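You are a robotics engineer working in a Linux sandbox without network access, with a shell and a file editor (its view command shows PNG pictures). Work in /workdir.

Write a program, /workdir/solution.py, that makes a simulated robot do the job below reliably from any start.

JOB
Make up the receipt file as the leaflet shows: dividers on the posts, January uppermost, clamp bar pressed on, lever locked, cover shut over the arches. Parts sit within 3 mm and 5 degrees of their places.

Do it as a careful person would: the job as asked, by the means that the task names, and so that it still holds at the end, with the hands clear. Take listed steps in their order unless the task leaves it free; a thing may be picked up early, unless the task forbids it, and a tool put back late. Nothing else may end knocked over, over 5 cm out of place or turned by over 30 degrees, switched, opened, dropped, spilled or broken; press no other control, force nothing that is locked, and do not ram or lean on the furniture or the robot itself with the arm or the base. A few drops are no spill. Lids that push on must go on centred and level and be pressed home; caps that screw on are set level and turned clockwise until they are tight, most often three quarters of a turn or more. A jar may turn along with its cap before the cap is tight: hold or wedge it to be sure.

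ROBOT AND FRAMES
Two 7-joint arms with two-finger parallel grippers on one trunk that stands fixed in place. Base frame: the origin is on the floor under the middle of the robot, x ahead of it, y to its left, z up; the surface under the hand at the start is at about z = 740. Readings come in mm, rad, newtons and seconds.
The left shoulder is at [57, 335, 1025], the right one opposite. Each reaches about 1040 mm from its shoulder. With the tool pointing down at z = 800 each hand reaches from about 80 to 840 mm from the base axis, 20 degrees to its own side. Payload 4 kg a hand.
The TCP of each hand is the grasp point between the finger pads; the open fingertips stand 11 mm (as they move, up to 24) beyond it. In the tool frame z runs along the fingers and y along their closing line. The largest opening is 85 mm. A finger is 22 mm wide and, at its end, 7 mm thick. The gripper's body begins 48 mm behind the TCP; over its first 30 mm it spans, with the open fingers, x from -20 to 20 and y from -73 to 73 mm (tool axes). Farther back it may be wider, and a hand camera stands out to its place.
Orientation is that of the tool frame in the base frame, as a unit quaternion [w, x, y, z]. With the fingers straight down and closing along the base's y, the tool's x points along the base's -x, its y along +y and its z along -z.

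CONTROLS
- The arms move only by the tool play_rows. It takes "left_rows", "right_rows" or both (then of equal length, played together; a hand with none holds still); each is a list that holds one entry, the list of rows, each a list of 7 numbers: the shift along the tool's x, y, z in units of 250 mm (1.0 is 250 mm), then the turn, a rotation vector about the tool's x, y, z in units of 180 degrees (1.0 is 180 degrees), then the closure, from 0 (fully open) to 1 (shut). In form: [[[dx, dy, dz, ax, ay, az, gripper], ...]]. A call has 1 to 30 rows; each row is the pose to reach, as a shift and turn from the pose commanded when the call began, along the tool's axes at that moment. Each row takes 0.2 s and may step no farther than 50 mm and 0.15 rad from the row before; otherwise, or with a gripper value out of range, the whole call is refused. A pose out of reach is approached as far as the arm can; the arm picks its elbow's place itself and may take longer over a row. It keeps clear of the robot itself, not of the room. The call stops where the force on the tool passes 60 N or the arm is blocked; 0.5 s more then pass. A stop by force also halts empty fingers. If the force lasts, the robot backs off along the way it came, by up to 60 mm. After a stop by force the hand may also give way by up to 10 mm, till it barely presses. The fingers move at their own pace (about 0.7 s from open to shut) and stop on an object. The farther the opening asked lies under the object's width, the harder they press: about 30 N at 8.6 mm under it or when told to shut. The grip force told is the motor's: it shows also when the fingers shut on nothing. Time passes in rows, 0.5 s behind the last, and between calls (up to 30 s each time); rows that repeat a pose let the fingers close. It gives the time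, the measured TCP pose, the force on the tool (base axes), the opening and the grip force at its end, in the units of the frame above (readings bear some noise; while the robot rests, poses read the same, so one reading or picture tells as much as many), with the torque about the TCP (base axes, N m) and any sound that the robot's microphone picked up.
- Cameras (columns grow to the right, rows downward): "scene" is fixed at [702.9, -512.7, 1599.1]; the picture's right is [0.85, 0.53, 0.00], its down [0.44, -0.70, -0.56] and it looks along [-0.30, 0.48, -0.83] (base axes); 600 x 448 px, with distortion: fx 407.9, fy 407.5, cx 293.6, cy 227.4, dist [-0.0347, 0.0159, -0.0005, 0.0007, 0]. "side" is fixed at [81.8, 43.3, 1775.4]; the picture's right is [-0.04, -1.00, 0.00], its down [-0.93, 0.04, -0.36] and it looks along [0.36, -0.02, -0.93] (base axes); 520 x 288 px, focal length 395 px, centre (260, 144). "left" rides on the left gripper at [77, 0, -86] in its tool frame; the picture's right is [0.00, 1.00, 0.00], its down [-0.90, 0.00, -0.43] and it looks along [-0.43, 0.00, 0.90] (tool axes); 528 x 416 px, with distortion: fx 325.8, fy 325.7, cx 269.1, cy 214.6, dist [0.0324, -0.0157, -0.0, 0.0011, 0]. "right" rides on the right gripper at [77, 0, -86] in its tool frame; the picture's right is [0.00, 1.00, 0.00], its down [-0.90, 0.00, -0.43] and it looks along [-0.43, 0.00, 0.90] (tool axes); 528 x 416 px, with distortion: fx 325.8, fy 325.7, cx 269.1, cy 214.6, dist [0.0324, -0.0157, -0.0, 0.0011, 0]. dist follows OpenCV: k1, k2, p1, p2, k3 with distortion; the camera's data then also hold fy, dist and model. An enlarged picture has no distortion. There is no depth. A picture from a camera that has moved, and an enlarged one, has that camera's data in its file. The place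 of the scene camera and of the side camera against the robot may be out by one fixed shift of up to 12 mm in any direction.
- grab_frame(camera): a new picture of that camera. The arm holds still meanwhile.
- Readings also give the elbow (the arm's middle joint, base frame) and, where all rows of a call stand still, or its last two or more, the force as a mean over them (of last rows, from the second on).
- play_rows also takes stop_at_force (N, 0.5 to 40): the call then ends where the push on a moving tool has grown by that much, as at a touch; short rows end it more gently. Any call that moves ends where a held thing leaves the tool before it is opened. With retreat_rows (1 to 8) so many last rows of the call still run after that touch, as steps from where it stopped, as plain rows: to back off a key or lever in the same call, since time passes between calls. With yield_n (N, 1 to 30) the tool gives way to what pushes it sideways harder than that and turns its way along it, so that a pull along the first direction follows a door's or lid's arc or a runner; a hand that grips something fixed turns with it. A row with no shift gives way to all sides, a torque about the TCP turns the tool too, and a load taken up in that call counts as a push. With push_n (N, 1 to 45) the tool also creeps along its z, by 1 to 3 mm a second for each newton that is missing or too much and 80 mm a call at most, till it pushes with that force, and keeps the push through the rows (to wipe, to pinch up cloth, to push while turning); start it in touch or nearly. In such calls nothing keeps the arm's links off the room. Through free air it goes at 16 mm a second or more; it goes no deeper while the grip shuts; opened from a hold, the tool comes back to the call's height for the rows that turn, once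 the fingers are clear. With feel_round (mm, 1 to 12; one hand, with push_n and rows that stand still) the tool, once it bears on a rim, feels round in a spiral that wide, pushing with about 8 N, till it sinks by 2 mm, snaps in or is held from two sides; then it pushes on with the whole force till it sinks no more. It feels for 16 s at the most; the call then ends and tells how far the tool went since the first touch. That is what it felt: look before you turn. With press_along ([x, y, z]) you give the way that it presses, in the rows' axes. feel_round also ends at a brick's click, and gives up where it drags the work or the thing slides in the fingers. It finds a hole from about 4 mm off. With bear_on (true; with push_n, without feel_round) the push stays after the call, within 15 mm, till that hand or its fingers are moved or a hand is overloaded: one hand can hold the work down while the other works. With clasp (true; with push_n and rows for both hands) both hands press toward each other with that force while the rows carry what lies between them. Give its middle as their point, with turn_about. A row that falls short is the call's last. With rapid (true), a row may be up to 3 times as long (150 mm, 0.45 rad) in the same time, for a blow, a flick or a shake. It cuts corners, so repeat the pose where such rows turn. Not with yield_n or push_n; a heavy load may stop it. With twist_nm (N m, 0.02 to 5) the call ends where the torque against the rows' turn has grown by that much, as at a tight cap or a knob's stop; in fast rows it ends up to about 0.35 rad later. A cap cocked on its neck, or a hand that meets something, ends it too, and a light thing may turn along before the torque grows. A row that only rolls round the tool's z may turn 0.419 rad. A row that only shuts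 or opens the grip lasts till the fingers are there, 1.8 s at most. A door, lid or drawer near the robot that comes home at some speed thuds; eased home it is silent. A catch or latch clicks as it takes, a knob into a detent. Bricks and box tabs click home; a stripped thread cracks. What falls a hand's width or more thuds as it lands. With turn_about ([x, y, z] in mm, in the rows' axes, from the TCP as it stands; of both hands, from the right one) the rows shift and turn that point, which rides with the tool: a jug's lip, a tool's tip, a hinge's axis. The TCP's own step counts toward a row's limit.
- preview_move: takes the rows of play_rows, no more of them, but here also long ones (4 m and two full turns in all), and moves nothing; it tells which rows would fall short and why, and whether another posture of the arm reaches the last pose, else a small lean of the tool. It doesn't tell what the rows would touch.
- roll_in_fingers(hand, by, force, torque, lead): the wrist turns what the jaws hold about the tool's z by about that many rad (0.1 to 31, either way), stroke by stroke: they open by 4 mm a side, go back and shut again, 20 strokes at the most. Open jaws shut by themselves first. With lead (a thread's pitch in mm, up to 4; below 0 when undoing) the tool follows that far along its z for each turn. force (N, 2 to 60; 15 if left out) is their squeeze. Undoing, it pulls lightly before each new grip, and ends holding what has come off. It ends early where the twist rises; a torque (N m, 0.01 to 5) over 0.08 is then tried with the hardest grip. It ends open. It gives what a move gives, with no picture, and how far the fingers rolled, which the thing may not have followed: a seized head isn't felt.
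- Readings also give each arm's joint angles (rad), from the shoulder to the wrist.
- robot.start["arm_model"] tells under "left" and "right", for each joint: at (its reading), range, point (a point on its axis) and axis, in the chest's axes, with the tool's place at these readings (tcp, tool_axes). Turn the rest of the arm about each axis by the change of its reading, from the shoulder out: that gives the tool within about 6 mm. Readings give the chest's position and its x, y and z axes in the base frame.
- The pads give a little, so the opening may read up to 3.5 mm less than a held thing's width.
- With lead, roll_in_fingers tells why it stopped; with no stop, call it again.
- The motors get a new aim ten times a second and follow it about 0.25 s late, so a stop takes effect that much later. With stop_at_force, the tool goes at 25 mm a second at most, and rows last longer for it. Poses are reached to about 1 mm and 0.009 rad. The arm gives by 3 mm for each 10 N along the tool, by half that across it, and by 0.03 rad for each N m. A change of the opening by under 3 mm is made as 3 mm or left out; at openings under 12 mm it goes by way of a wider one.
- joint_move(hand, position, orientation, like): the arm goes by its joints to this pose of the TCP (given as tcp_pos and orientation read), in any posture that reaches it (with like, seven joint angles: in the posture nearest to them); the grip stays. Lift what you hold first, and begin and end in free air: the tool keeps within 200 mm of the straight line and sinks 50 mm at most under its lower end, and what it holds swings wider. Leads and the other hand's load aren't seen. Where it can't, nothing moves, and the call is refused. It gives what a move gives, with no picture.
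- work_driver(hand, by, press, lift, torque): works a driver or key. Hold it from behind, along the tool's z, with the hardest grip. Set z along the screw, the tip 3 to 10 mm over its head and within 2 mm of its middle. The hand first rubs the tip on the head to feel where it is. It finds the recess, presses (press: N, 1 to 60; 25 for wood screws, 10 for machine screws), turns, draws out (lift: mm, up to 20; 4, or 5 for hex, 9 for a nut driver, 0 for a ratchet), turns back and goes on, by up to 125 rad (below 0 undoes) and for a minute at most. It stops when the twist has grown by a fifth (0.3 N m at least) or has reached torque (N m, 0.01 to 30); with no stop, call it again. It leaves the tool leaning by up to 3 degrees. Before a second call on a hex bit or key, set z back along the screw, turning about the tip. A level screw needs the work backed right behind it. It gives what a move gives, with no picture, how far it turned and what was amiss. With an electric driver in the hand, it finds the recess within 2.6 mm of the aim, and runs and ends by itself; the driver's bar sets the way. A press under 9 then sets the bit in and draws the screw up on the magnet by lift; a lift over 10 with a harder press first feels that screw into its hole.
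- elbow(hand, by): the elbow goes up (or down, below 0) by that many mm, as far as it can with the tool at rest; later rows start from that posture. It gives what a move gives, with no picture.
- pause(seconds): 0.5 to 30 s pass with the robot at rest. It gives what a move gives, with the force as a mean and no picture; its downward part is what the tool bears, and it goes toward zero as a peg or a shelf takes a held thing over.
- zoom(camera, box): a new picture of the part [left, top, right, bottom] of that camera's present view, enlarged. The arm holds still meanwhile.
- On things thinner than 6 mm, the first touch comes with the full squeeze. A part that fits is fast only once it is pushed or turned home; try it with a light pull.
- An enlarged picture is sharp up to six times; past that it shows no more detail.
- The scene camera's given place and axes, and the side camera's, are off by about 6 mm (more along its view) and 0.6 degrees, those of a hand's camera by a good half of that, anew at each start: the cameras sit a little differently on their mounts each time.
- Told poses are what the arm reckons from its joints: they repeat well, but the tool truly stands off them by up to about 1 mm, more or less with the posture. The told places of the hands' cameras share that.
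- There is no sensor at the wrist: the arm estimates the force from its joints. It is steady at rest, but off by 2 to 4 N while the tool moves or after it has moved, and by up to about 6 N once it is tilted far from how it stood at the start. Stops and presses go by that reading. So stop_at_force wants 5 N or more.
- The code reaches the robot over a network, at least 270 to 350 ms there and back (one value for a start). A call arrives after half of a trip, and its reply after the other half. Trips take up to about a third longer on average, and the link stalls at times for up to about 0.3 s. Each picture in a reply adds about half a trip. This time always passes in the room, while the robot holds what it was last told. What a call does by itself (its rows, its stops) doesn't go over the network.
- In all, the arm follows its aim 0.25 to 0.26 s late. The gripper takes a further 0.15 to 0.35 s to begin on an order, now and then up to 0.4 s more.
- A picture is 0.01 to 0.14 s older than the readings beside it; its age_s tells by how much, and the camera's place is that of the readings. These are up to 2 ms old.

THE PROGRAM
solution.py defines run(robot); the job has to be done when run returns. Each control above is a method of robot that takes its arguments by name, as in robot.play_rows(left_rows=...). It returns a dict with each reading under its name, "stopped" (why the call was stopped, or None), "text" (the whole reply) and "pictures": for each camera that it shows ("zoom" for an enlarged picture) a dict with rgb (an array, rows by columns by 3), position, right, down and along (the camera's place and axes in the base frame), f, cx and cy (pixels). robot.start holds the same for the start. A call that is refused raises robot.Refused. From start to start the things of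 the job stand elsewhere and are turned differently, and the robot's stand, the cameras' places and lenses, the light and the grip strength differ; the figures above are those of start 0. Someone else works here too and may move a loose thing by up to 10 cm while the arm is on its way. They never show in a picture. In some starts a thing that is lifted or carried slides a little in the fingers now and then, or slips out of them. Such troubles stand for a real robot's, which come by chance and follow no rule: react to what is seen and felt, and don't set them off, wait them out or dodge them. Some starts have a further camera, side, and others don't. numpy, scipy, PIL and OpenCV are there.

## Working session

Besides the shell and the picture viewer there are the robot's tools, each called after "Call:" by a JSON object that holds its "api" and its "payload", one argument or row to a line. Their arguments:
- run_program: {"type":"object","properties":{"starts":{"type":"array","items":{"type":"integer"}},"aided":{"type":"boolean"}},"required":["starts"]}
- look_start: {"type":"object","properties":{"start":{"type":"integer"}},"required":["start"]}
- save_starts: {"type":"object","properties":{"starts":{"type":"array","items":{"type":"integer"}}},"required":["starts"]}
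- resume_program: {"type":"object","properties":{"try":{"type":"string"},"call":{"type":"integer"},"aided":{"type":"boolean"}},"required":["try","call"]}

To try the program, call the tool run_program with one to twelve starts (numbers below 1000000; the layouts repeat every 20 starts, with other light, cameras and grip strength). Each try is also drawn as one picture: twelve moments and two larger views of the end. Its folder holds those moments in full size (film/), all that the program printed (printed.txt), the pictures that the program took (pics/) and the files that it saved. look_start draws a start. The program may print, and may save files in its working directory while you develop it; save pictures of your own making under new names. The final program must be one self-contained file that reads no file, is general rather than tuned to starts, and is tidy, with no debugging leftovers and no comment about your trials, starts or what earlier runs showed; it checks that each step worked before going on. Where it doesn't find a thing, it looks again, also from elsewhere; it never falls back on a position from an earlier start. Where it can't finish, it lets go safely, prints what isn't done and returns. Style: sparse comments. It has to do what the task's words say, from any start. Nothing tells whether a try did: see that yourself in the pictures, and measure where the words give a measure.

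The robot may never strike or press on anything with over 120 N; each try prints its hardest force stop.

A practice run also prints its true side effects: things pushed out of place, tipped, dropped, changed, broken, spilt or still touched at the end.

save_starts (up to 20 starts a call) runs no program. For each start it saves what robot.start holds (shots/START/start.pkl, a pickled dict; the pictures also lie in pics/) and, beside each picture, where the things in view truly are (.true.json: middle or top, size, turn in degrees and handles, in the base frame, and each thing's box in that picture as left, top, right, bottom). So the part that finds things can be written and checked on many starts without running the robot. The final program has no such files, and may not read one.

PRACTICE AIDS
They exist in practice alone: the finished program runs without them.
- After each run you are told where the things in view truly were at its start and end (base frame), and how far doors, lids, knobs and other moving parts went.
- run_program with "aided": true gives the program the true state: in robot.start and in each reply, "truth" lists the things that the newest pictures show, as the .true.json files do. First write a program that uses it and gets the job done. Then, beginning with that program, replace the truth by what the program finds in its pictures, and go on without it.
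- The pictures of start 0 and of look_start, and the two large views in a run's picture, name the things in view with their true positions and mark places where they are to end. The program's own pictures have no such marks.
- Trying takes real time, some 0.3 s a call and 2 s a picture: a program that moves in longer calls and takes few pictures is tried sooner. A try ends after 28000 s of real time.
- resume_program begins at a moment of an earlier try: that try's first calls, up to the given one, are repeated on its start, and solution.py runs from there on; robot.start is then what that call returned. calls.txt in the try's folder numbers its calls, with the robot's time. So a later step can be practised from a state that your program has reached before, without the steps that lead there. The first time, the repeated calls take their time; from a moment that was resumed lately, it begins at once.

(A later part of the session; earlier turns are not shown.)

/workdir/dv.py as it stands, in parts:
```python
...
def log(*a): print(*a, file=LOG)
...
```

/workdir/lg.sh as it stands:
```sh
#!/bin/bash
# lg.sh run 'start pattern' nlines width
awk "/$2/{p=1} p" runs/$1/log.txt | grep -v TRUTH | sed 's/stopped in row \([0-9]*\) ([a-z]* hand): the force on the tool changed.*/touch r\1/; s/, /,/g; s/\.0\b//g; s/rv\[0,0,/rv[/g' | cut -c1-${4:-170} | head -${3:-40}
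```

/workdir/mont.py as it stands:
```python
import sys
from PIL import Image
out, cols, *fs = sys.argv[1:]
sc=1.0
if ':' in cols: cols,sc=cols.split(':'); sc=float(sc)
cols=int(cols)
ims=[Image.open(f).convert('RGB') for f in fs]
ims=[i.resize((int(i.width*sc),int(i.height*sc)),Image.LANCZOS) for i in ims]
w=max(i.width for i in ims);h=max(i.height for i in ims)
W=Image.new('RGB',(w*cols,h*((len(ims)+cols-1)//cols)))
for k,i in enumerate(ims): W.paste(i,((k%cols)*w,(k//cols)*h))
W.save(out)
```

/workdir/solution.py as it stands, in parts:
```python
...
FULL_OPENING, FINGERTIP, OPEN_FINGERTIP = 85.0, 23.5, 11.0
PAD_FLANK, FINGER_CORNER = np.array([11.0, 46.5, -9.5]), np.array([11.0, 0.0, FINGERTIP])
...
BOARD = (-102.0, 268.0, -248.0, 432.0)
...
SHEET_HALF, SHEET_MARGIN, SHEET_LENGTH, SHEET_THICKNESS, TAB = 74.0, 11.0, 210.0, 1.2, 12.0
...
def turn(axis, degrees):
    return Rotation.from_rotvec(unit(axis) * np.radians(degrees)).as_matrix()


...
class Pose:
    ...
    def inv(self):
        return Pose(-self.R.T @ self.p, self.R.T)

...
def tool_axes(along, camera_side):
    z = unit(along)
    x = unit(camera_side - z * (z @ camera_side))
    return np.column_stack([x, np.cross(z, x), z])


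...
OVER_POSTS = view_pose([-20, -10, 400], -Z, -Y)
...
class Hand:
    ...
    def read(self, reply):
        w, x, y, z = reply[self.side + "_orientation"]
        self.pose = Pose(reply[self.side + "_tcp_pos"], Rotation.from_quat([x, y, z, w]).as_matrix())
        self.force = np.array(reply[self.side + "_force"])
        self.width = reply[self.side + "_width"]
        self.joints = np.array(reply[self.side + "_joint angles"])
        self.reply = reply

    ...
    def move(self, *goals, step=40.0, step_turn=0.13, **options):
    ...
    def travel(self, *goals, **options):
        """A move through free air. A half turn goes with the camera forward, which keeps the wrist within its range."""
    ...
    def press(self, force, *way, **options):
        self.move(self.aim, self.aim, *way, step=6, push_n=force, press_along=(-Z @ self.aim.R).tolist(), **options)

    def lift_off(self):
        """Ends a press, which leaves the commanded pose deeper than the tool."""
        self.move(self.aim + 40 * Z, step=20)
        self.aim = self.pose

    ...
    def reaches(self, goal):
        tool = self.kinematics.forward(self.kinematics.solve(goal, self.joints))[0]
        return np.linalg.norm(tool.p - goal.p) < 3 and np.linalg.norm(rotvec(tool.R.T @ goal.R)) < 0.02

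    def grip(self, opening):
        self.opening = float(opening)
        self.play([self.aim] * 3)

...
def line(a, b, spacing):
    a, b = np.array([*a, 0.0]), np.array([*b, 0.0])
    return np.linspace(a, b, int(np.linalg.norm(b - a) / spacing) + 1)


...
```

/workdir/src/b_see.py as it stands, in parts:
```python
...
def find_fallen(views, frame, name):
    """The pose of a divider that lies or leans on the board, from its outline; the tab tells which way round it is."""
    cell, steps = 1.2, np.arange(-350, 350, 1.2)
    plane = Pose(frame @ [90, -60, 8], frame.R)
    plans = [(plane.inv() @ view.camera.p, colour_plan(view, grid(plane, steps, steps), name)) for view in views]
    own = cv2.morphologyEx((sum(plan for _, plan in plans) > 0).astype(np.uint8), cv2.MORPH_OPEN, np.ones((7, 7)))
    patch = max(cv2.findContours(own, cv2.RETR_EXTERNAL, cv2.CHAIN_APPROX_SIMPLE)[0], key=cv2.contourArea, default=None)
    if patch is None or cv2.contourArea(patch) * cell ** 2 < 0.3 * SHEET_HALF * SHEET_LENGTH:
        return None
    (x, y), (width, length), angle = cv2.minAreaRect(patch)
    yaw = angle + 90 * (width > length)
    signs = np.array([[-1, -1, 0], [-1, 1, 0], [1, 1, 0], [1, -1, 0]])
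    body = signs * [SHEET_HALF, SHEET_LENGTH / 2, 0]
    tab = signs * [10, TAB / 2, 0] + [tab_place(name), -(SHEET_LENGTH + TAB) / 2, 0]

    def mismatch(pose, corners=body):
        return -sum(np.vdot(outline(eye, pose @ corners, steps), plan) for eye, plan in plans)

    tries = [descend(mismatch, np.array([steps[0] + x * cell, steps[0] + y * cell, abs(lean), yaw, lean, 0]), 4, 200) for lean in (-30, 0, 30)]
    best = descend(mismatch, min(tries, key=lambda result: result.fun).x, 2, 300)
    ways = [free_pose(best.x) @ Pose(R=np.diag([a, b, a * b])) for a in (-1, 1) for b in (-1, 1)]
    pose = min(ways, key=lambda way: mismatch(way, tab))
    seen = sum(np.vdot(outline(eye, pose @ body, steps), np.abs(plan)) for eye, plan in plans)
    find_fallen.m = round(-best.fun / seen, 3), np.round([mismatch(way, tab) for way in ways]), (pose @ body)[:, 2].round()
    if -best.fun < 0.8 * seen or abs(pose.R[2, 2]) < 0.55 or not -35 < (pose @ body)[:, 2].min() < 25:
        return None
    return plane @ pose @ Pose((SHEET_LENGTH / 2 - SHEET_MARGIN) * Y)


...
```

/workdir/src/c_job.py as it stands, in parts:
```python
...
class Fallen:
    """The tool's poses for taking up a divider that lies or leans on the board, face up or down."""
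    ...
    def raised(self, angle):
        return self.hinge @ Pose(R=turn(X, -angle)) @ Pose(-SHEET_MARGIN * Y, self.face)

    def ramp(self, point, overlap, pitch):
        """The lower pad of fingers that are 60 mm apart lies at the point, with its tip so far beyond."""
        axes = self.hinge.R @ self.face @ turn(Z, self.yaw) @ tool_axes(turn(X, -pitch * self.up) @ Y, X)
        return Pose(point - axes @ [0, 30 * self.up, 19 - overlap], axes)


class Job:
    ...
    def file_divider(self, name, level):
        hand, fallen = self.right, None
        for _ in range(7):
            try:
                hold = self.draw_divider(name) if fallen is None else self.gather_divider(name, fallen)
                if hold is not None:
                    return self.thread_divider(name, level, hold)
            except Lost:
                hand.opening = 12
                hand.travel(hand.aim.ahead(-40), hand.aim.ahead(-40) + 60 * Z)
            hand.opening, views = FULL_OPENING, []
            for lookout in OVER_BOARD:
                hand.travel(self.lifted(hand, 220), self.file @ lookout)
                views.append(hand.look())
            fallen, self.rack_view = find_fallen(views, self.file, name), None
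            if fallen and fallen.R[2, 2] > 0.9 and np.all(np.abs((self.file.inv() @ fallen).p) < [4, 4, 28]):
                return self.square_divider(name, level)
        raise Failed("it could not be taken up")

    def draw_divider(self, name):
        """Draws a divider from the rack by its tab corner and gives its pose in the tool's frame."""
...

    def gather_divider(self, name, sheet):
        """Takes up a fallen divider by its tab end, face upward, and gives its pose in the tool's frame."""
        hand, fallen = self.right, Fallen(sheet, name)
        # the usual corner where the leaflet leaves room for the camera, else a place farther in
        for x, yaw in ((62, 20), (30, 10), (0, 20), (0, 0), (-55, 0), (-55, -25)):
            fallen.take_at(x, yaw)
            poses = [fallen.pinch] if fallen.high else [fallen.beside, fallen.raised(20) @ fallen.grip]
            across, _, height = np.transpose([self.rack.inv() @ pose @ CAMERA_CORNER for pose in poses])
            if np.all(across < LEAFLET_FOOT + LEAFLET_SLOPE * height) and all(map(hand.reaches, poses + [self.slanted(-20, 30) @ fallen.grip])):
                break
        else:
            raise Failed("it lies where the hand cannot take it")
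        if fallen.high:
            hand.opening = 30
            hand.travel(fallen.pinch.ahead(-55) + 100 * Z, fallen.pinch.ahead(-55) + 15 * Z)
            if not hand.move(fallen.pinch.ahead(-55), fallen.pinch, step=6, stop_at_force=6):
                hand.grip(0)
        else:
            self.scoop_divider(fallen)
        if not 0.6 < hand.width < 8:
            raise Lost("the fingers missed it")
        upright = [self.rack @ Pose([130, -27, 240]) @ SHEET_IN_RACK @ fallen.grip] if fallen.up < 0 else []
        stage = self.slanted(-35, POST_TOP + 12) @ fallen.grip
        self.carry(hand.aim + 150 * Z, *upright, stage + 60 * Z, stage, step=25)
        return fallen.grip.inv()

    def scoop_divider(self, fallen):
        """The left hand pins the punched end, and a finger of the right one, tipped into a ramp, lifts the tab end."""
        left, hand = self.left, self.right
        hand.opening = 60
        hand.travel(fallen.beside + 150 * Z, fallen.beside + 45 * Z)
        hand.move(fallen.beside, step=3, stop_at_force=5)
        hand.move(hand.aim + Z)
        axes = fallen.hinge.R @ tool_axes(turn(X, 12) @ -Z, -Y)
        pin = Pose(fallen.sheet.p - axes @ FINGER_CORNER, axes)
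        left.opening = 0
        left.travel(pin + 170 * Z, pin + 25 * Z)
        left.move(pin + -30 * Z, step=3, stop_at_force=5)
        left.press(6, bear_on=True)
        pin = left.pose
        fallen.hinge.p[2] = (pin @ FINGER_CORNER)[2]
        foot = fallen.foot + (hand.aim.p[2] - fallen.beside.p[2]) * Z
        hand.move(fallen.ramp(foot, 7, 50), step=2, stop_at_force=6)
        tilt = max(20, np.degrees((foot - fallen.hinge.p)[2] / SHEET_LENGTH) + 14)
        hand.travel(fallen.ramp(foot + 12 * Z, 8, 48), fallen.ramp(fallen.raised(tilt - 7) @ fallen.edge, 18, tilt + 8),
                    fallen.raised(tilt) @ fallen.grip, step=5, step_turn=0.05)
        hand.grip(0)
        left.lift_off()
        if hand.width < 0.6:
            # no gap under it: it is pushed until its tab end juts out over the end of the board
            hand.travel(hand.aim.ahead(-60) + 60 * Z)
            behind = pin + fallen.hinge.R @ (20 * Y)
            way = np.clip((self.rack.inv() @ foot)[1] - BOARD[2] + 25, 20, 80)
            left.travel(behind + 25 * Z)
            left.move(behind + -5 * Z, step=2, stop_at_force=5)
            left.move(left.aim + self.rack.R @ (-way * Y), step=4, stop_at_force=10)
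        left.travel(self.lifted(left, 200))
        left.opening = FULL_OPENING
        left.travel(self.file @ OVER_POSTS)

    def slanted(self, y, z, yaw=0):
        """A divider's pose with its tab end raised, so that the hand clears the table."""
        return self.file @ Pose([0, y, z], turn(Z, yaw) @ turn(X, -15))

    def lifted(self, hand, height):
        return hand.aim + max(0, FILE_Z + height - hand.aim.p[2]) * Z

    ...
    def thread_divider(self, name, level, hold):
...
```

Call:
{"api": "run_program", "payload": {
  "starts": [8,6,1],
  "aided": true
}}

```text
start 8: the program ran to its end; ended at 160 s after 82 calls; force stops 0; side effects: rf board is still touched; picture: runs/047_start8/film.png
truly, at the start (base frame, mm): purple divider middle [485.0, 130.0, 822.0], turned -90.0 degrees; blue divider middle [551.0, 40.0, 822.0], turned -90.0 degrees; green divider middle [507.0, 100.0, 822.0], turned -90.0 degrees; pink divider middle [573.0, 10.0, 822.0], turned -90.0 degrees; orange divider middle [463.0, 160.0, 822.0], turned -90.0 degrees; yellow divider middle [529.0, 70.0, 822.0], turned -90.0 degrees; clamp bar middle [545.0, -175.0, 764.0], turned 163.0 degrees; receipt file lever middle [333.0, -106.0, 812.0], turned to 68.0 degrees (shut 0.0, open 68.0); receipt file leaflet middle [730.0, -281.0, 873.0], turned -88.0 degrees; receipt file arches middle [332.0, -77.0, 787.0], turned to 24.0 degrees (shut 0.0, open 25.0); filing board middle [415.0, -30.0, 758.0], turned -90.0 degrees; receipt file middle [332.0, -207.0, 774.0], turned -90.0 degrees; receipt file front board middle [332.0, 148.0, 749.0], turned to -0.0 degrees (shut 101.0, open 0.0); receipt file spine middle [336.0, -30.0, 749.0], turned to 0.0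 degrees (shut 90.0, open 0.0); receipt file upper eyelet spring middle [334.0, 45.0, 750.0], slid to 0.0 (shut 0.0, open 2.0)
truly, at the end (base frame, mm): purple divider middle [333.0, -220.0, 752.0], turned -89.0 degrees; blue divider middle [564.0, -253.0, 765.0], turned -91.0 degrees; green divider middle [511.0, 100.0, 822.0], turned -90.0 degrees; pink divider middle [575.0, 10.0, 822.0], turned -90.0 degrees; orange divider middle [465.0, 160.0, 822.0], turned -90.0 degrees; yellow divider middle [531.0, 70.0, 822.0], turned -90.0 degrees; clamp bar middle [548.0, -175.0, 764.0], turned 158.0 degrees; receipt file leaflet middle [730.0, -281.0, 873.0], turned -88.0 degrees; receipt file lever middle [333.0, -106.0, 812.0], turned to 68.0 degrees (shut 0.0, open 68.0); receipt file arches middle [332.0, -77.0, 787.0], turned to 24.0 degrees (shut 0.0, open 25.0); receipt file middle [332.0, -207.0, 774.0], turned -90.0 degrees; filing board middle [415.0, -30.0, 758.0], turned -90.0 degrees; receipt file spine middle [336.0, -30.0, 749.0], turned to 0.0 degrees (shut 90.0, open 0.0); receipt file front board middle [332.0, 148.0, 749.0], turned to -0.0 degrees (shut 101.0, open 0.0)
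truly, parts that move: receipt file lever turns from 0 (shut) to 68 (open) degrees: 68 at the start, 68 to 68 on the way, 68 at the end; receipt file arches turns from 0 (shut) to 25 (open) degrees: 24 at the start, 24 to 24 on the way, 24 at the end; receipt file front board turns from 101 (shut) to 0 (open) degrees: -0 at the start, -0 to -0 on the way, -0 at the end; receipt file spine turns from 90 (shut) to 0 (open) degrees: 0 at the start, 0 to 0 on the way, 0 at the end; receipt file upper eyelet spring slides from 0 (shut) to 2 (open) mm: 0 at the start, 0 to 0 on the way, 0 at the end; receipt file lower eyelet spring slides from 0 (shut) to 2 (open) mm: -0 at the start, -0 to -0 on the way, -0 at the end
FAILED the left arm did not get through (out of reach)

start 6: the program ran to its end; ended at 59 s after 31 calls; force stops 0; side effects: none; picture: runs/047_start6/film.png
truly, at the start (base frame, mm): purple divider middle [535.0, 30.0, 822.0], turned -90.0 degrees; blue divider middle [601.0, -60.0, 822.0], turned -90.0 degrees; green divider middle [557.0, 0.0, 822.0], turned -90.0 degrees; pink divider middle [623.0, -90.0, 822.0], turned -90.0 degrees; orange divider middle [513.0, 60.0, 822.0], turned -90.0 degrees; yellow divider middle [579.0, -30.0, 822.0], turned -90.0 degrees; clamp bar middle [527.0, -323.0, 756.0], turned -179.0 degrees; receipt file lever middle [383.0, -206.0, 812.0], turned to 68.0 degrees (shut 0.0, open 68.0); receipt file arches middle [382.0, -177.0, 787.0], turned to 24.0 degrees (shut 0.0, open 25.0); receipt file middle [382.0, -307.0, 774.0], turned -90.0 degrees; receipt file front board middle [382.0, 48.0, 749.0], turned to -0.0 degrees (shut 101.0, open 0.0); filing board middle [465.0, -130.0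, 758.0], turned -90.0 degrees; receipt file spine middle [386.0, -130.0, 749.0], turned to 0.0 degrees (shut 90.0, open 0.0); receipt file upper eyelet spring middle [384.0, -56.0, 750.0], slid to 0.0 (shut 0.0, open 2.0); receipt file lower eyelet spring middle [380.0, -56.0, 750.0], slid to -0.0 (shut 0.0, open 2.0); receipt file leaflet middle [776.0, -408.0, 873.0], turned -93.0 degrees
truly, at the end (base frame, mm): purple divider middle [504.0, -375.0, 760.0], turned -92.0 degrees; blue divider middle [601.0, -60.0, 822.0], turned -90.0 degrees; green divider middle [557.0, 0.0, 822.0], turned -90.0 degrees; pink divider middle [623.0, -90.0, 822.0], turned -90.0 degrees; orange divider middle [513.0, 60.0, 822.0], turned -90.0 degrees; yellow divider middle [579.0, -30.0, 822.0], turned -90.0 degrees; clamp bar middle [527.0, -323.0, 756.0], turned -179.0 degrees; receipt file lever middle [383.0, -206.0, 812.0], turned to 68.0 degrees (shut 0.0, open 68.0); receipt file arches middle [382.0, -177.0, 787.0], turned to 24.0 degrees (shut 0.0, open 25.0); receipt file middle [382.0, -307.0, 774.0], turned -90.0 degrees; receipt file leaflet middle [776.0, -408.0, 873.0], turned -93.0 degrees; filing board middle [465.0, -130.0, 758.0], turned -90.0 degrees; receipt file spine middle [386.0, -130.0, 749.0], turned to 0.0 degrees (shut 90.0, open 0.0); receipt file front board middle [382.0, 48.0, 749.0], turned to -0.0 degrees (shut 101.0, open 0.0)
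truly, parts that move: receipt file lever turns from 0 (shut) to 68 (open) degrees: 68 at the start, 68 to 68 on the way, 68 at the end; receipt file arches turns from 0 (shut) to 25 (open) degrees: 24 at the start, 24 to 24 on the way, 24 at the end; receipt file front board turns from 101 (shut) to 0 (open) degrees: -0 at the start, -0 to -0 on the way, -0 at the end; receipt file spine turns from 90 (shut) to 0 (open) degrees: 0 at the start, 0 to 0 on the way, 0 at the end; receipt file upper eyelet spring slides from 0 (shut) to 2 (open) mm: 0 at the start, 0 to 0 on the way, 0 at the end; receipt file lower eyelet spring slides from 0 (shut) to 2 (open) mm: -0 at the start, -0 to -0 on the way, -0 at the end
FAILED the left arm did not get through (out of reach)

start 1: the program ran to its end; ended at 123 s after 67 calls; force stops 0; side effects: none; picture: runs/047_start1/film.png
truly, at the start (base frame, mm): purple divider middle [535.0, 180.0, 822.0], turned -90.0 degrees; blue divider middle [601.0, 90.0, 822.0], turned -90.0 degrees; green divider middle [557.0, 150.0, 822.0], turned -90.0 degrees; pink divider middle [623.0, 60.0, 822.0], turned -90.0 degrees; orange divider middle [513.0, 210.0, 822.0], turned -90.0 degrees; yellow divider middle [579.0, 120.0, 822.0], turned -90.0 degrees; clamp bar middle [583.0, -220.0, 756.0], turned -36.0 degrees; receipt file lever middle [383.0, -56.0, 812.0], turned to 68.0 degrees (shut 0.0, open 68.0); receipt file arches middle [382.0, -27.0, 787.0], turned to 24.0 degrees (shut 0.0, open 25.0); receipt file middle [382.0, -157.0, 774.0], turned -90.0 degrees; receipt file front board middle [382.0, 198.0, 749.0], turned to -0.0 degrees (shut 101.0, open 0.0); receipt file spine middle [386.0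, 20.0, 749.0], turned to 0.0 degrees (shut 90.0, open 0.0); filing board middle [465.0, 20.0, 758.0], turned -90.0 degrees; receipt file lower eyelet spring middle [380.0, 95.0, 750.0], slid to -0.0 (shut 0.0, open 2.0); receipt file leaflet middle [771.0, -261.0, 873.0], turned -92.0 degrees
truly, at the end (base frame, mm): purple divider middle [570.0, -104.0, 811.0], turned -88.0 degrees; blue divider middle [606.0, 90.0, 822.0], turned -90.0 degrees; green divider middle [557.0, 150.0, 822.0], turned -90.0 degrees; pink divider middle [623.0, 60.0, 822.0], turned -90.0 degrees; orange divider middle [513.0, 210.0, 822.0], turned -90.0 degrees; yellow divider middle [579.0, 120.0, 822.0], turned -90.0 degrees; clamp bar middle [583.0, -220.0, 756.0], turned -36.0 degrees; receipt file lever middle [383.0, -56.0, 812.0], turned to 68.0 degrees (shut 0.0, open 68.0); receipt file arches middle [382.0, -27.0, 787.0], turned to 24.0 degrees (shut 0.0, open 25.0); receipt file spine middle [386.0, 20.0, 749.0], turned to 0.0 degrees (shut 90.0, open 0.0); receipt file middle [382.0, -157.0, 774.0], turned -90.0 degrees; filing board middle [465.0, 20.0, 758.0], turned -90.0 degrees; receipt file leaflet middle [771.0, -261.0, 873.0], turned -92.0 degrees; receipt file front board middle [382.0, 198.0, 749.0], turned to -0.0 degrees (shut 101.0, open 0.0)
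truly, parts that move: receipt file lever turns from 0 (shut) to 68 (open) degrees: 68 at the start, 68 to 68 on the way, 68 at the end; receipt file arches turns from 0 (shut) to 25 (open) degrees: 24 at the start, 24 to 24 on the way, 24 at the end; receipt file front board turns from 101 (shut) to 0 (open) degrees: -0 at the start, -0 to -0 on the way, -0 at the end; receipt file spine turns from 90 (shut) to 0 (open) degrees: 0 at the start, 0 to 0 on the way, 0 at the end; receipt file lower eyelet spring slides from 0 (shut) to 2 (open) mm: -0 at the start, -0 to -0 on the way, -0 at the end
FAILED it could not be taken up
```

```bash
cd /workdir && for s in 8 6 1; do echo == $s; grep -E 'DROP|find_fallen|EXC|scoop.*STOP|gather' runs/047_start$s/log.txt | sed 's/stopped in row \([0-9]*\) ([a-z]* hand): the force on the tool changed.*/touch r\1/; s/, /,/g; s/dtype=float32//g; s/np.float64//; s/array//g' | cut -c1-190 | head -14; done; python3 mont.py tmp/m.png 4:0.8 runs/047_start8/drop_purple.png runs/047_start8/drop_blue.png runs/047_start6/drop_purple.png runs/047_start1/drop_purple.png
```

```text
== 8
DROP purple draw_divider4 21 26 [91.3,-221.5,150.2] rv[-104.1,-25.6,6.8]
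   find_fallen v [9,10] purple -> [51.4,-50.3,-0.2] rv[1.1,-1.8,-5.6]  ((0.981),([-173., 284., 299., 335.],),([-15.,-10., -6.,-10.]))
57.4 r scoop_divider:888 [94.4,-257.0,14.1] d [-0.6,-0.0,10.7] F [-1.0,4.0,4.2] w 60.5 STOP touch r15
64.3 l scoop_divider:894 [52.0,-44.4,-4.9] d [0.3,0.3,33.9] F [0.4,1.5,1.4] w 0.0 STOP touch r9
67.3 r scoop_divider:899 [90.0,-239.6,25.8] d [3.8,-15.3,0.9] F [1.0,2.6,3.9] w 60.0 STOP touch r4
83.8 r gather_divider:880 [80.0,-219.6,109.6] d [0.2,-0.6,-1.7] F [0.0,3.7,2.9] w 1.3   
DROP blue draw_divider4 10 23 [185.1,-226.9,191.7] rv[-93.4,-68.5,-40.6]
   find_fallen v [21,22] blue -> [233.5,-32.1,23.5] rv[6.5,7.5,-0.5]  ((0.989),([-336., 337., 261., 291.],),([  3., 26.,  7.,-16.]))
154.8 r scoop_divider:888 [230.2,-232.6,17.7] d [1.7,0.1,16.2] F [0.0,1.3,4.0] w 60.0 STOP touch r13
158.7 l scoop_divider:893 [233.6,-26.3,73.8] d [-40.0,7.7,154.8] F [0.4,0.0,0.0] w 0.0 STOP  left hand out of reach,approached as far as the arm can: row 6 (row 6: joint 4 at its end (1 is a
EXC file_divider Failed('the left arm did not get through (out of reach)')
== 6
DROP purple draw_divider4 16 26 [117.6,-224.7,176.1] rv[-99.6,-53.1,-22.7]
   find_fallen v [9,10] purple -> [125.3,-54.4,18.7] rv[6.8,1.0,-2.1]  ((0.986),([-276., 330., 259., 329.],),([-11., 13., 11.,-14.]))
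54.2 r scoop_divider:888 [148.3,-255.6,11.1] d [1.0,0.2,16.1] F [0.2,1.3,1.1] w 59.5 STOP touch r12
57.8 l scoop_divider:893 [125.5,-48.5,69.0] d [-57.0,28.2,172.8] F [1.3,0.5,1.7] w 0.0 STOP  left hand out of reach,approached as far as the arm can: row 4 (row 4: joint 4 at its end (1 is a
EXC file_divider Failed('the left arm did not get through (out of reach)')
== 1
DROP purple draw_divider4 9 26 [150.2,-192.7,208.0] rv[-83.8,-83.8,-58.7]
   find_fallen v [9,10] purple -> None  ((0.987),([ 170., 390., 142.,-152.],),([-10.,-14.,111.,116.]))
   find_fallen v [12,13] purple -> None  ((0.989),([ 162., 436., 189.,-191.],),([-11.,-13.,113.,114.]))
   find_fallen v [15,16] purple -> None  ((0.988),([ 165., 438., 181.,-184.],),([-11.,-13.,113.,115.]))
   find_fallen v [18,19] purple -> None  ((0.987),([ 172., 418., 155.,-160.],),([-10.,-13.,112.,115.]))
   find_fallen v [21,22] purple -> None  ((0.988),([ 159., 423., 153.,-164.],),([-11.,-14.,112.,114.]))
   find_fallen v [24,25] purple -> None  ((0.987),([ 170., 423., 153.,-155.],),([-10.,-14.,112.,115.]))
   find_fallen v [27,28] purple -> None  ((0.987),([ 170., 436., 185.,-181.],),([-11.,-13.,113.,114.]))
EXC file_divider Failed('it could not be taken up')
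```

View /workdir/tmp/m.png

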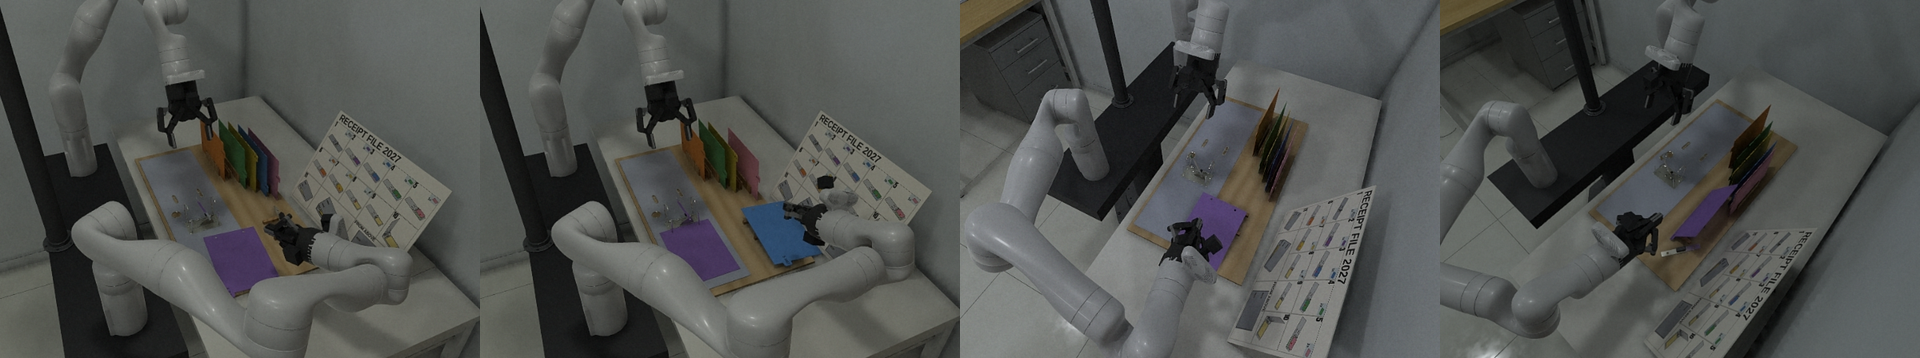

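```bash
cd /workdir && python3 - <<'EOF'
s = open('src/b_see.py').read()
s = s.replace("abs(lean), yaw, lean, 0]), 4, 200) for lean in (-30, 0, 30)]", "abs(lean), yaw, lean, 0]), 4, 200)\n             for lean in (-55, -28, 0, 28, 55)]")
s = s.replace("abs(pose.R[2, 2]) < 0.55", "abs(pose.R[2, 2]) < 0.25")
open('src/b_see.py', 'w').write(s)

s = open('src/c_job.py').read()
s = s.replace('''        for _ in range(7):
            try:
                hold = self.draw_divider(name) if fallen is None else self.gather_divider(name, fallen)
                if hold is not None:
                    return self.thread_divider(name, level, hold)
            except Lost:
''', '''        for attempt in range(8):
            try:
                if fallen and attempt % 2 == 0 and abs(fallen.R[2, 2]) > 0.95:
                    self.push_divider(Fallen(fallen, name))
                elif hold := self.gather_divider(Fallen(fallen, name)) if fallen else self.draw_divider(name):
                    return self.thread_divider(name, level, hold)
            except Lost:
''')
s = s.replace('''    def gather_divider(self, name, sheet):
        """Takes up a fallen divider by its tab end, face upward, and gives its pose in the tool's frame."""
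        hand, fallen = self.right, Fallen(sheet, name)
''', '''    def gather_divider(self, fallen):
        """Takes up a fallen divider by its tab end, turns it face up, and gives its pose in the tool's frame."""
        hand = self.right
''')
a = s.index('    def scoop_divider'); b = s.index('    def slanted')
new = '''    def scoop_divider(self, fallen):
        """A finger, tipped into a ramp, lifts the tab end, while the left hand pins the other end if it gets there."""
        left, hand = self.left, self.right
        hand.opening = 60
        hand.travel(fallen.beside + 150 * Z, fallen.beside + 45 * Z)
        hand.move(fallen.beside, step=3, stop_at_force=5)
        hand.move(hand.aim + Z)
        pins = [fallen.fingertip(0, *leans) for leans in ((12, 0), (12, 25), (0, 25))]
        pin = next((pin for pin in pins if left.reaches(pin + 170 * Z) and left.reaches(pin + -20 * Z)), None)
        if pin:
            left.opening = 0
            if not left.move(pin + 170 * Z) and not left.move(pin + 25 * Z, step=5, stop_at_force=6):
                left.move(pin + -30 * Z, step=3, stop_at_force=5)
                left.press(6, bear_on=True)
                fallen.hinge.p[2] = (left.pose @ FINGER_CORNER)[2]
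        foot = fallen.foot + (hand.aim.p[2] - fallen.beside.p[2]) * Z
        hand.move(fallen.ramp(foot, 7, 50), step=2, stop_at_force=6)
        tilt = max(20, np.degrees((foot - fallen.hinge.p)[2] / SHEET_LENGTH) + 14)
        hand.travel(fallen.ramp(foot + 12 * Z, 8, 48), fallen.ramp(fallen.raised(tilt - 7) @ fallen.edge, 18, tilt + 8),
                    fallen.raised(tilt) @ fallen.grip, step=5, step_turn=0.05)
        hand.grip(0)
        if pin:
            left.lift_off()
            left.travel(self.lifted(left, 200))
            left.opening = FULL_OPENING
            left.travel(self.file @ OVER_POSTS)

    def push_divider(self, fallen):
        """Pushes a flat divider by its punched end until the other juts out over the board, so that a finger gets under it."""
        hand, behind = self.right, fallen.fingertip(SHEET_MARGIN + 7, 20, 0)
        way = (self.rack.inv() @ fallen.sheet @ ((SHEET_MARGIN - SHEET_LENGTH) * Y))[1] - BOARD[2] + 25
        if way < 10 or not hand.reaches(behind):
            return
        hand.opening = 0
        hand.travel(behind + 170 * Z)
        if not hand.move(behind + 20 * Z, step=5, stop_at_force=6):
            hand.move(behind + -6 * Z, step=2, stop_at_force=5)
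            hand.move(hand.aim + self.rack.R @ (-min(way, 90) * Y), step=4, stop_at_force=10)
        hand.travel(self.lifted(hand, 220))

'''
s = s[:a] + new + s[b:]
s = s.replace('''    def ramp(self, point, overlap, pitch):
        """The lower pad''', '''    def fingertip(self, y, lean_right, lean_back):
        """Shut fingers with their lowest corner on the divider's middle line."""
        axes = turn(Y, -lean_back) @ self.hinge.R @ tool_axes(turn(X, lean_right) @ -Z, -Y)
        return Pose(self.sheet @ (y * Y) - axes @ FINGER_CORNER, axes)

    def ramp(self, point, overlap, pitch):
        """The lower pad''')
open('src/c_job.py', 'w').write(s)
EOF
./build.sh dv.py drop.py; python3 -c "import ast;ast.parse(open('/workdir/solution.py').read())"; python3 --version
```

```text
Python 3.13.15
```

Call:
{"api": "run_program", "payload": {
  "starts": [8,6,1],
  "aided": true
}}

```text
start 8: the program ran to its end; ended at 537 s after 259 calls; force stops 0; side effects: none; picture: runs/048_start8/film.png
truly, at the start (base frame, mm): purple divider middle [485.0, 130.0, 822.0], turned -90.0 degrees; blue divider middle [551.0, 40.0, 822.0], turned -90.0 degrees; green divider middle [507.0, 100.0, 822.0], turned -90.0 degrees; pink divider middle [573.0, 10.0, 822.0], turned -90.0 degrees; orange divider middle [463.0, 160.0, 822.0], turned -90.0 degrees; yellow divider middle [529.0, 70.0, 822.0], turned -90.0 degrees; clamp bar middle [545.0, -175.0, 764.0], turned 163.0 degrees; receipt file lever middle [333.0, -106.0, 812.0], turned to 68.0 degrees (shut 0.0, open 68.0); receipt file leaflet middle [730.0, -281.0, 873.0], turned -88.0 degrees; receipt file arches middle [332.0, -77.0, 787.0], turned to 24.0 degrees (shut 0.0, open 25.0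); filing board middle [415.0, -30.0, 758.0], turned -90.0 degrees; receipt file middle [332.0, -207.0, 774.0], turned -90.0 degrees; receipt file front board middle [332.0, 148.0, 749.0], turned to -0.0 degrees (shut 101.0, open 0.0); receipt file spine middle [336.0, -30.0, 749.0], turned to 0.0 degrees (shut 90.0, open 0.0); receipt file upper eyelet spring middle [334.0, 45.0, 750.0], slid to 0.0 (shut 0.0, open 2.0)
truly, at the end (base frame, mm): purple divider middle [329.0, -218.0, 752.0], turned -90.0 degrees; blue divider middle [329.0, -218.0, 753.0], turned -89.0 degrees; green divider middle [329.0, -218.0, 754.0], turned -89.0 degrees; pink divider middle [327.0, -218.0, 755.0], turned -90.0 degrees; orange divider middle [326.0, -218.0, 783.0], turned -90.0 degrees; yellow divider middle [531.0, 70.0, 822.0], turned -90.0 degrees; clamp bar middle [555.0, -177.0, 756.0], turned -178.0 degrees; receipt file lever middle [329.0, -103.0, 812.0], turned to 68.0 degrees (shut 0.0, open 68.0); receipt file arches middle [328.0, -74.0, 787.0], turned to 24.0 degrees (shut 0.0, open 25.0); receipt file spine middle [331.0, -27.0, 749.0], turned to 0.0 degrees (shut 90.0, open 0.0); receipt file middle [328.0, -204.0, 774.0], turned -90.0 degrees; filing board middle [415.0, -30.0, 758.0], turned -90.0 degrees; receipt file front board middle [327.0, 151.0, 749.0], turned to -0.0 degrees (shut 101.0, open 0.0); receipt file leaflet middle [730.0, -281.0, 873.0], turned -88.0 degrees
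truly, parts that move: receipt file lever turns from 0 (shut) to 68 (open) degrees: 68 at the start, 51.6 to 68 on the way, 68 at the end; receipt file arches turns from 0 (shut) to 25 (open) degrees: 24 at the start, 17.2 to 24 on the way, 24 at the end; receipt file front board turns from 101 (shut) to 0 (open) degrees: -0 at the start, -0 to -0 on the way, -0 at the end; receipt file spine turns from 90 (shut) to 0 (open) degrees: 0 at the start, 0 to 0 on the way, 0 at the end; receipt file upper eyelet spring slides from 0 (shut) to 2 (open) mm: 0 at the start, 0 to 0 on the way, 0 at the end; receipt file lower eyelet spring slides from 0 (shut) to 2 (open) mm: -0 at the start, -0 to -0 on the way, -0 at the end
FAILED the right arm did not get through (out of reach)

start 6: the program ran to its end; ended at 153 s after 80 calls; force stops 0; side effects: none; picture: runs/048_start6/film.png
truly, at the start (base frame, mm): purple divider middle [535.0, 30.0, 822.0], turned -90.0 degrees; blue divider middle [601.0, -60.0, 822.0], turned -90.0 degrees; green divider middle [557.0, 0.0, 822.0], turned -90.0 degrees; pink divider middle [623.0, -90.0, 822.0], turned -90.0 degrees; orange divider middle [513.0, 60.0, 822.0], turned -90.0 degrees; yellow divider middle [579.0, -30.0, 822.0], turned -90.0 degrees; clamp bar middle [527.0, -323.0, 756.0], turned -179.0 degrees; receipt file lever middle [383.0, -206.0, 812.0], turned to 68.0 degrees (shut 0.0, open 68.0); receipt file arches middle [382.0, -177.0, 787.0], turned to 24.0 degrees (shut 0.0, open 25.0); receipt file middle [382.0, -307.0, 774.0], turned -90.0 degrees; receipt file front board middle [382.0, 48.0, 749.0], turned to -0.0 degrees (shut 101.0, open 0.0); filing board middle [465.0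, -130.0, 758.0], turned -90.0 degrees; receipt file spine middle [386.0, -130.0, 749.0], turned to 0.0 degrees (shut 90.0, open 0.0); receipt file upper eyelet spring middle [384.0, -56.0, 750.0], slid to 0.0 (shut 0.0, open 2.0); receipt file lower eyelet spring middle [380.0, -56.0, 750.0], slid to -0.0 (shut 0.0, open 2.0); receipt file leaflet middle [776.0, -408.0, 873.0], turned -93.0 degrees
truly, at the end (base frame, mm): purple divider middle [382.0, -320.0, 752.0], turned -90.0 degrees; blue divider middle [471.0, -380.0, 759.0], turned -97.0 degrees; green divider middle [557.0, 0.0, 822.0], turned -90.0 degrees; pink divider middle [623.0, -89.0, 822.0], turned -90.0 degrees; orange divider middle [513.0, 60.0, 822.0], turned -90.0 degrees; yellow divider middle [579.0, -29.0, 822.0], turned -90.0 degrees; clamp bar middle [527.0, -323.0, 756.0], turned -179.0 degrees; receipt file lever middle [383.0, -205.0, 812.0], turned to 68.0 degrees (shut 0.0, open 68.0); receipt file arches middle [382.0, -176.0, 787.0], turned to 24.0 degrees (shut 0.0, open 25.0); receipt file leaflet middle [776.0, -408.0, 873.0], turned -93.0 degrees; receipt file spine middle [386.0, -130.0, 749.0], turned to 0.0 degrees (shut 90.0, open 0.0); receipt file middle [382.0, -307.0, 774.0], turned -90.0 degrees; filing board middle [465.0, -130.0, 758.0], turned -90.0 degrees; receipt file front board middle [382.0, 48.0, 749.0], turned to -0.0 degrees (shut 101.0, open 0.0)
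truly, parts that move: receipt file lever turns from 0 (shut) to 68 (open) degrees: 68 at the start, 68 to 68 on the way, 68 at the end; receipt file arches turns from 0 (shut) to 25 (open) degrees: 24 at the start, 24 to 24 on the way, 24 at the end; receipt file front board turns from 101 (shut) to 0 (open) degrees: -0 at the start, -0 to -0 on the way, -0 at the end; receipt file spine turns from 90 (shut) to 0 (open) degrees: 0 at the start, 0 to 0 on the way, 0 at the end; receipt file upper eyelet spring slides from 0 (shut) to 2 (open) mm: 0 at the start, 0 to 0 on the way, 0 at the end; receipt file lower eyelet spring slides from 0 (shut) to 2 (open) mm: -0 at the start, -0 to -0 on the way, -0 at the end
FAILED the right arm did not get through (out of reach)

start 1: the program ran to its end; ended at 760 s after 365 calls; force stops 0; side effects: none; picture: runs/048_start1/film.png
truly, at the start (base frame, mm): purple divider middle [535.0, 180.0, 822.0], turned -90.0 degrees; blue divider middle [601.0, 90.0, 822.0], turned -90.0 degrees; green divider middle [557.0, 150.0, 822.0], turned -90.0 degrees; pink divider middle [623.0, 60.0, 822.0], turned -90.0 degrees; orange divider middle [513.0, 210.0, 822.0], turned -90.0 degrees; yellow divider middle [579.0, 120.0, 822.0], turned -90.0 degrees; clamp bar middle [583.0, -220.0, 756.0], turned -36.0 degrees; receipt file lever middle [383.0, -56.0, 812.0], turned to 68.0 degrees (shut 0.0, open 68.0); receipt file arches middle [382.0, -27.0, 787.0], turned to 24.0 degrees (shut 0.0, open 25.0); receipt file middle [382.0, -157.0, 774.0], turned -90.0 degrees; receipt file front board middle [382.0, 198.0, 749.0], turned to -0.0 degrees (shut 101.0, open 0.0); receipt file spine middle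 [386.0, 20.0, 749.0], turned to 0.0 degrees (shut 90.0, open 0.0); filing board middle [465.0, 20.0, 758.0], turned -90.0 degrees; receipt file lower eyelet spring middle [380.0, 95.0, 750.0], slid to -0.0 (shut 0.0, open 2.0); receipt file leaflet middle [771.0, -261.0, 873.0], turned -92.0 degrees
truly, at the end (base frame, mm): purple divider middle [382.0, -169.0, 752.0], turned -90.0 degrees; blue divider middle [382.0, -169.0, 753.0], turned -90.0 degrees; green divider middle [382.0, -169.0, 754.0], turned -90.0 degrees; pink divider middle [382.0, -170.0, 755.0], turned -89.0 degrees; orange divider middle [384.0, -170.0, 756.0], turned -90.0 degrees; yellow divider middle [380.0, -171.0, 757.0], turned -90.0 degrees; clamp bar middle [382.0, -71.0, 768.0], turned -90.0 degrees; receipt file lever middle [383.0, -55.0, 812.0], turned to 68.0 degrees (shut 0.0, open 68.0); receipt file middle [382.0, -156.0, 774.0], turned -90.0 degrees; receipt file arches middle [382.0, -26.0, 787.0], turned to 24.0 degrees (shut 0.0, open 25.0); receipt file spine middle [386.0, 21.0, 749.0], turned to 0.0 degrees (shut 90.0, open 0.0); filing board middle [465.0, 21.0, 758.0], turned -90.0 degrees; receipt file front board middle [382.0, 199.0, 749.0], turned to -0.0 degrees (shut 101.0, open 0.0); receipt file leaflet middle [771.0, -261.0, 873.0], turned -92.0 degrees
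truly, parts that move: receipt file lever turns from 0 (shut) to 68 (open) degrees: 68 at the start, 68 to 68 on the way, 68 at the end; receipt file arches turns from 0 (shut) to 25 (open) degrees: 24 at the start, 24 to 24 on the way, 24 at the end; receipt file front board turns from 101 (shut) to 0 (open) degrees: -0 at the start, -0 to -0 on the way, -0 at the end; receipt file spine turns from 90 (shut) to 0 (open) degrees: 0 at the start, 0 to 0 on the way, 0 at the end; receipt file lower eyelet spring slides from 0 (shut) to 2 (open) mm: -0 at the start, -0 to -0 on the way, -0 at the end; receipt file upper eyelet spring slides from 0 (shut) to 2 (open) mm: 0 at the start, 0 to 0 on the way, 0 at the end
```

```bash
cd /workdir && cat > dl.sh <<'EOF'
#!/bin/bash
grep -E "${2:-DROP|find_fallen|EXC|out of reach|push_div.*STOP}" runs/$1/log.txt | sed 's/stopped in row \([0-9]*\) ([a-z]* hand): the force on the tool changed.*/touch r\1/; s/, /,/g; s/  ((0.*//; s/[a-z]* hand out of reach,approached as far as the arm can//' | cut -c1-${3:-170}
EOF
chmod +x dl.sh; for s in 8 6 1; do echo == $s; ./dl.sh 048_start$s; done
```

```text
== 8
DROP purple draw_divider4 15 26 [123.9,-225.2,180.7] rv[-97.7,-58.6,-28.8]
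   find_fallen v [9,10] purple -> [145.0,-47.3,10.7] rv[-0.1,-9.1,-1.2]  (np.float64(0.984),array([-329., 292., 320., 324.],dtype=float32),array([-9.,-9.,14.,14.]))
DROP blue draw_divider4 14 24 [156.6,-224.5,176.5] rv[-99.4,-53.2,-22.6]
   find_fallen v [21,22] blue -> [198.4,-57.1,13.4] rv[4.9,1.0,-5.2]  (np.float64(0.99),array([-344., 329., 208., 299.],dtype=float32),array([-10.,  8.,  5.,-13.]))
DROP green draw_divider4 18 25 [109.2,-222.2,160.1] rv[-103.0,-36.6,-4.5]
   find_fallen v [33,34] green -> [87.2,-58.1,-1.8] rv[0.4,-0.3,-6.0]  (np.float64(0.971),array([-240., 283., 268., 273.],dtype=float32),array([-11.,-10., -9.,-11.]))
DROP pink draw_divider4 17 23 [117.2,-223.2,154.4] rv[-103.9,-30.8,0.8]
   find_fallen v [45,46] pink -> [108.3,-57.6,2.9] rv[-0.1,-3.4,-4.7]  (np.float64(0.978),array([-340., 299., 283., 283.],dtype=float32),array([-10.,-10., -1., -1.]))
DROP orange align 3 4 [78.7,-185.9,102.5] rv[-103.7,-13.8,18.1]
   find_fallen v [57,58] orange -> [0.4,-2.4,46.1] rv[13.9,0.1,-1.8]  (np.float64(0.975),array([-154., 352., 147., 450.],dtype=float32),array([ -9., 41., 40.,-10.]))
   find_fallen v [59,60] orange -> [-6.6,3.7,33.5] rv[3.5,-14.5,0.2]  (np.float64(0.976),array([ 338., 178., 339.,-128.],dtype=float32),array([-5., 8.,45.,32.]))
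535.9 r push_divider:924 [-6.8,24.0,230.4] d [17.9,-11.3,8.7] F [4.1,-6.2,4.9] w 0.0 STOP  : row 25 (row 25: the arm would meet the other arm; short by 9.0 mm and 0.122 r
EXC file_divider Failed('the right arm did not get through (out of reach)')
== 6
DROP purple draw_divider4 13 26 [133.5,-226.9,191.6] rv[-93.0,-69.0,-40.9]
   find_fallen v [9,10] purple -> [187.4,-41.2,10.3] rv[2.3,6.4,6.0]  (np.float64(0.983),array([ 310., 239., 350.,-313.],dtype=float32),array([  1., 11., -5.,-15.]))
DROP blue draw_divider4 17 24 [122.2,-223.0,159.5] rv[-103.1,-37.4,-5.4]
152.3 r file_divider:820 [132.5,-259.2,232.9] d [0.2,-0.8,-22.9] F [0.1,1.3,-2.1] w 12.0 STOP  : row 3 (row 3: joint 6 at its end (1 is at the shoulder); short by 24.0 mm
EXC file_divider Failed('the right arm did not get through (out of reach)')
== 1
DROP purple draw_divider4 20 26 [96.4,-222.3,154.8] rv[-104.1,-31.4,0.4]
   find_fallen v [9,10] purple -> [64.6,-48.5,-0.9] rv[1.1,-1.4,-3.3]  (np.float64(0.979),array([-163., 287., 328., 329.],dtype=float32),array([-15.,-10., -7.,-11.]))
DROP blue draw_divider4 10 24 [201.7,-228.2,196.9] rv[-90.6,-73.7,-46.5]
   find_fallen v [21,22] blue -> [149.7,-40.2,8.5] rv[-2.3,173.4,0.7]  (np.float64(0.988),array([ 335.,-395., 326., 344.],dtype=float32),array([ 8., 9.,-8.,-9.]))
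DROP green draw_divider4 20 25 [95.3,-221.6,150.7] rv[-104.1,-25.1,6.8]
   find_fallen v [31,32] green -> [43.4,-51.3,0.2] rv[1.1,-2.3,-0.9]  (np.float64(0.97),array([-153., 352., 292., 351.],dtype=float32),array([-15.,-11., -5., -9.]))
DROP pink draw_divider4 11 23 [196.0,-227.4,186.9] rv[-95.6,-63.5,-34.7]
   find_fallen v [43,44] pink -> [222.8,-40.0,6.3] rv[-2.0,12.2,-0.0]  (np.float64(0.983),array([ 292., 156., 289.,-212.],dtype=float32),array([ 21., 14.,-18.,-10.]))
DROP orange draw_divider4 7 27 [136.7,-87.4,208.7] rv[-83.6,-83.7,-58.9]
   find_fallen v [55,56] orange -> [168.8,148.6,62.4] rv[0.7,-63.3,1.0]  (np.float64(0.985),array([  54.,  96.,  58.,-345.],dtype=float32),array([-12.,-12.,121.,120.]))
DROP yellow draw_divider4 12 24 [162.5,-227.4,186.3] rv[-95.3,-64.1,-34.4]
   find_fallen v [65,66] yellow -> [222.5,-47.9,7.4] rv[-0.8,16.7,-1.4]  (np.float64(0.984),array([-126., 299., 340., 344.],dtype=float32),array([ 24., 21.,-22.,-18.]))
DROP bar stage_bar3 11 16 [0.1,-100.1,138.7] rv[126.8,-127.6,-0.2]
```

```bash
cd /workdir && ./lg.sh 048_start8 'DROP orange' 26 140; python3 mont.py tmp/m.png 3 runs/048_start8/drop_orange.png runs/048_start8/v/57.png runs/048_start8/v/59.png
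```

```text
DROP orange align 3 4 [78.7,-185.9,102.5] rv[-103.7,-13.8,18.1]
470.8 r thread_divider:952 [78.7,-185.9,102.5] d [0,0,0] F [0.2,2.3,4.1] w 0 STOP stopped in row 3 (right hand): the held thing left the too
473.2 r file_divider:820 [92.3,-222.3,172.1] d [0.2,-0.5,0.4] F [-0.6,3.3,3.6] w 12   
477.2 r file_divider:823 [70,-202.5,329.2] d [-0.1,-0.5,-0.2] F [0.1,2.4,0.9] w 84.8   
480.1 r file_divider:823 [190,-72.5,329.2] d [-0.3,-0.1,-0.4] F [0.8,2.7,1.6] w 84.8   
   find_fallen v [57,58] orange -> [0.4,-2.4,46.1] rv[13.9,0.1,-1.8]  (np.float64(0.975),array([-154., 352., 147., 450.],dtype=float32),arra
485.1 r scoop_divider:894 [56.5,-211.7,56.7] d [-0.2,0.3,-0.1] F [-0.2,1.9,2.3] w 60   
487.9 r scoop_divider:895 [56.5,-211.7,11.7] d [0,-0.1,24.6] F [1.7,2.1,4.5] w 60 STOP touch r10
489.1 r scoop_divider:896 [56.5,-211.8,37.3] d [0,0.1,-0.7] F [1.4,2.1,4.1] w 60   
491.3 l scoop_divider:901 [0.6,3.5,241.4] d [0.5,0.3,-1.2] F [-0.3,1.3,1.9] w 0   
499.2 l scoop_divider:901 [0.6,3.5,96.4] d [0.8,1.7,-0.1] F [0.7,-0.4,1.4] w 0   
502 l scoop_divider:902 [0.6,3.5,41.4] d [2.4,1,33.3] F [1.8,-1.1,1.6] w 0 STOP touch r10
503.6 l scoop_divider:903 [2.9,4.5,74.6] d [-0.8,0.2,-0.7] F [0.6,-0.8,5] w 0   
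506.6 r scoop_divider:906 [50.8,-194.6,37.3] d [-0.2,-0.2,0.4] F [0.4,2.1,2.4] w 60   
512.7 r scoop_divider:908 [74.7,-184.1,117.2] d [0.5,-0.1,-0.8] F [-0.4,3.6,1.9] w 60   
514.9 r scoop_divider:910 [74.7,-184.1,117.2] d [0.3,-0.3,-0.8] F [-0.5,3.6,1.9] w 0   
516.6 l scoop_divider:912 [2.9,4.5,114.6] d [-2,1.1,-7.2] F [-0.8,0,-0.3] w 0 STOP  
518.3 l scoop_divider:913 [0.9,5.6,200] d [0.2,0,0.8] F [-0.4,0.2,-0.3] w 0   
520.5 l scoop_divider:915 [-20,22.5,289.2] d [0.3,-0.3,0.2] F [0.4,1.1,-1.1] w 85.1   
522.4 r file_divider:820 [87.2,-219.9,190.1] d [0.5,-0,0.2] F [-1.5,3.5,3.1] w 12   
526.2 r file_divider:823 [70,-202.5,329.2] d [0.2,-0.4,-0.5] F [-1.2,0.6,1.3] w 84.8   
529.1 r file_divider:823 [190,-72.5,329.2] d [0.5,0.4,-0.8] F [-0.3,0.8,0.7] w 84.8   
   find_fallen v [59,60] orange -> [-6.6,3.7,33.5] rv[3.5,-14.5,0.2]  (np.float64(0.976),array([ 338., 178., 339.,-128.],dtype=float32),arra
535.9 r push_divider:924 [-6.8,24,230.4] d [17.9,-11.3,8.7] F [4.1,-6.2,4.9] w 0 STOP  right hand out of reach,approached as far as the arm 
EXC file_divider Failed('the right arm did not get through (out of reach)')
DONE file_divider orange
```

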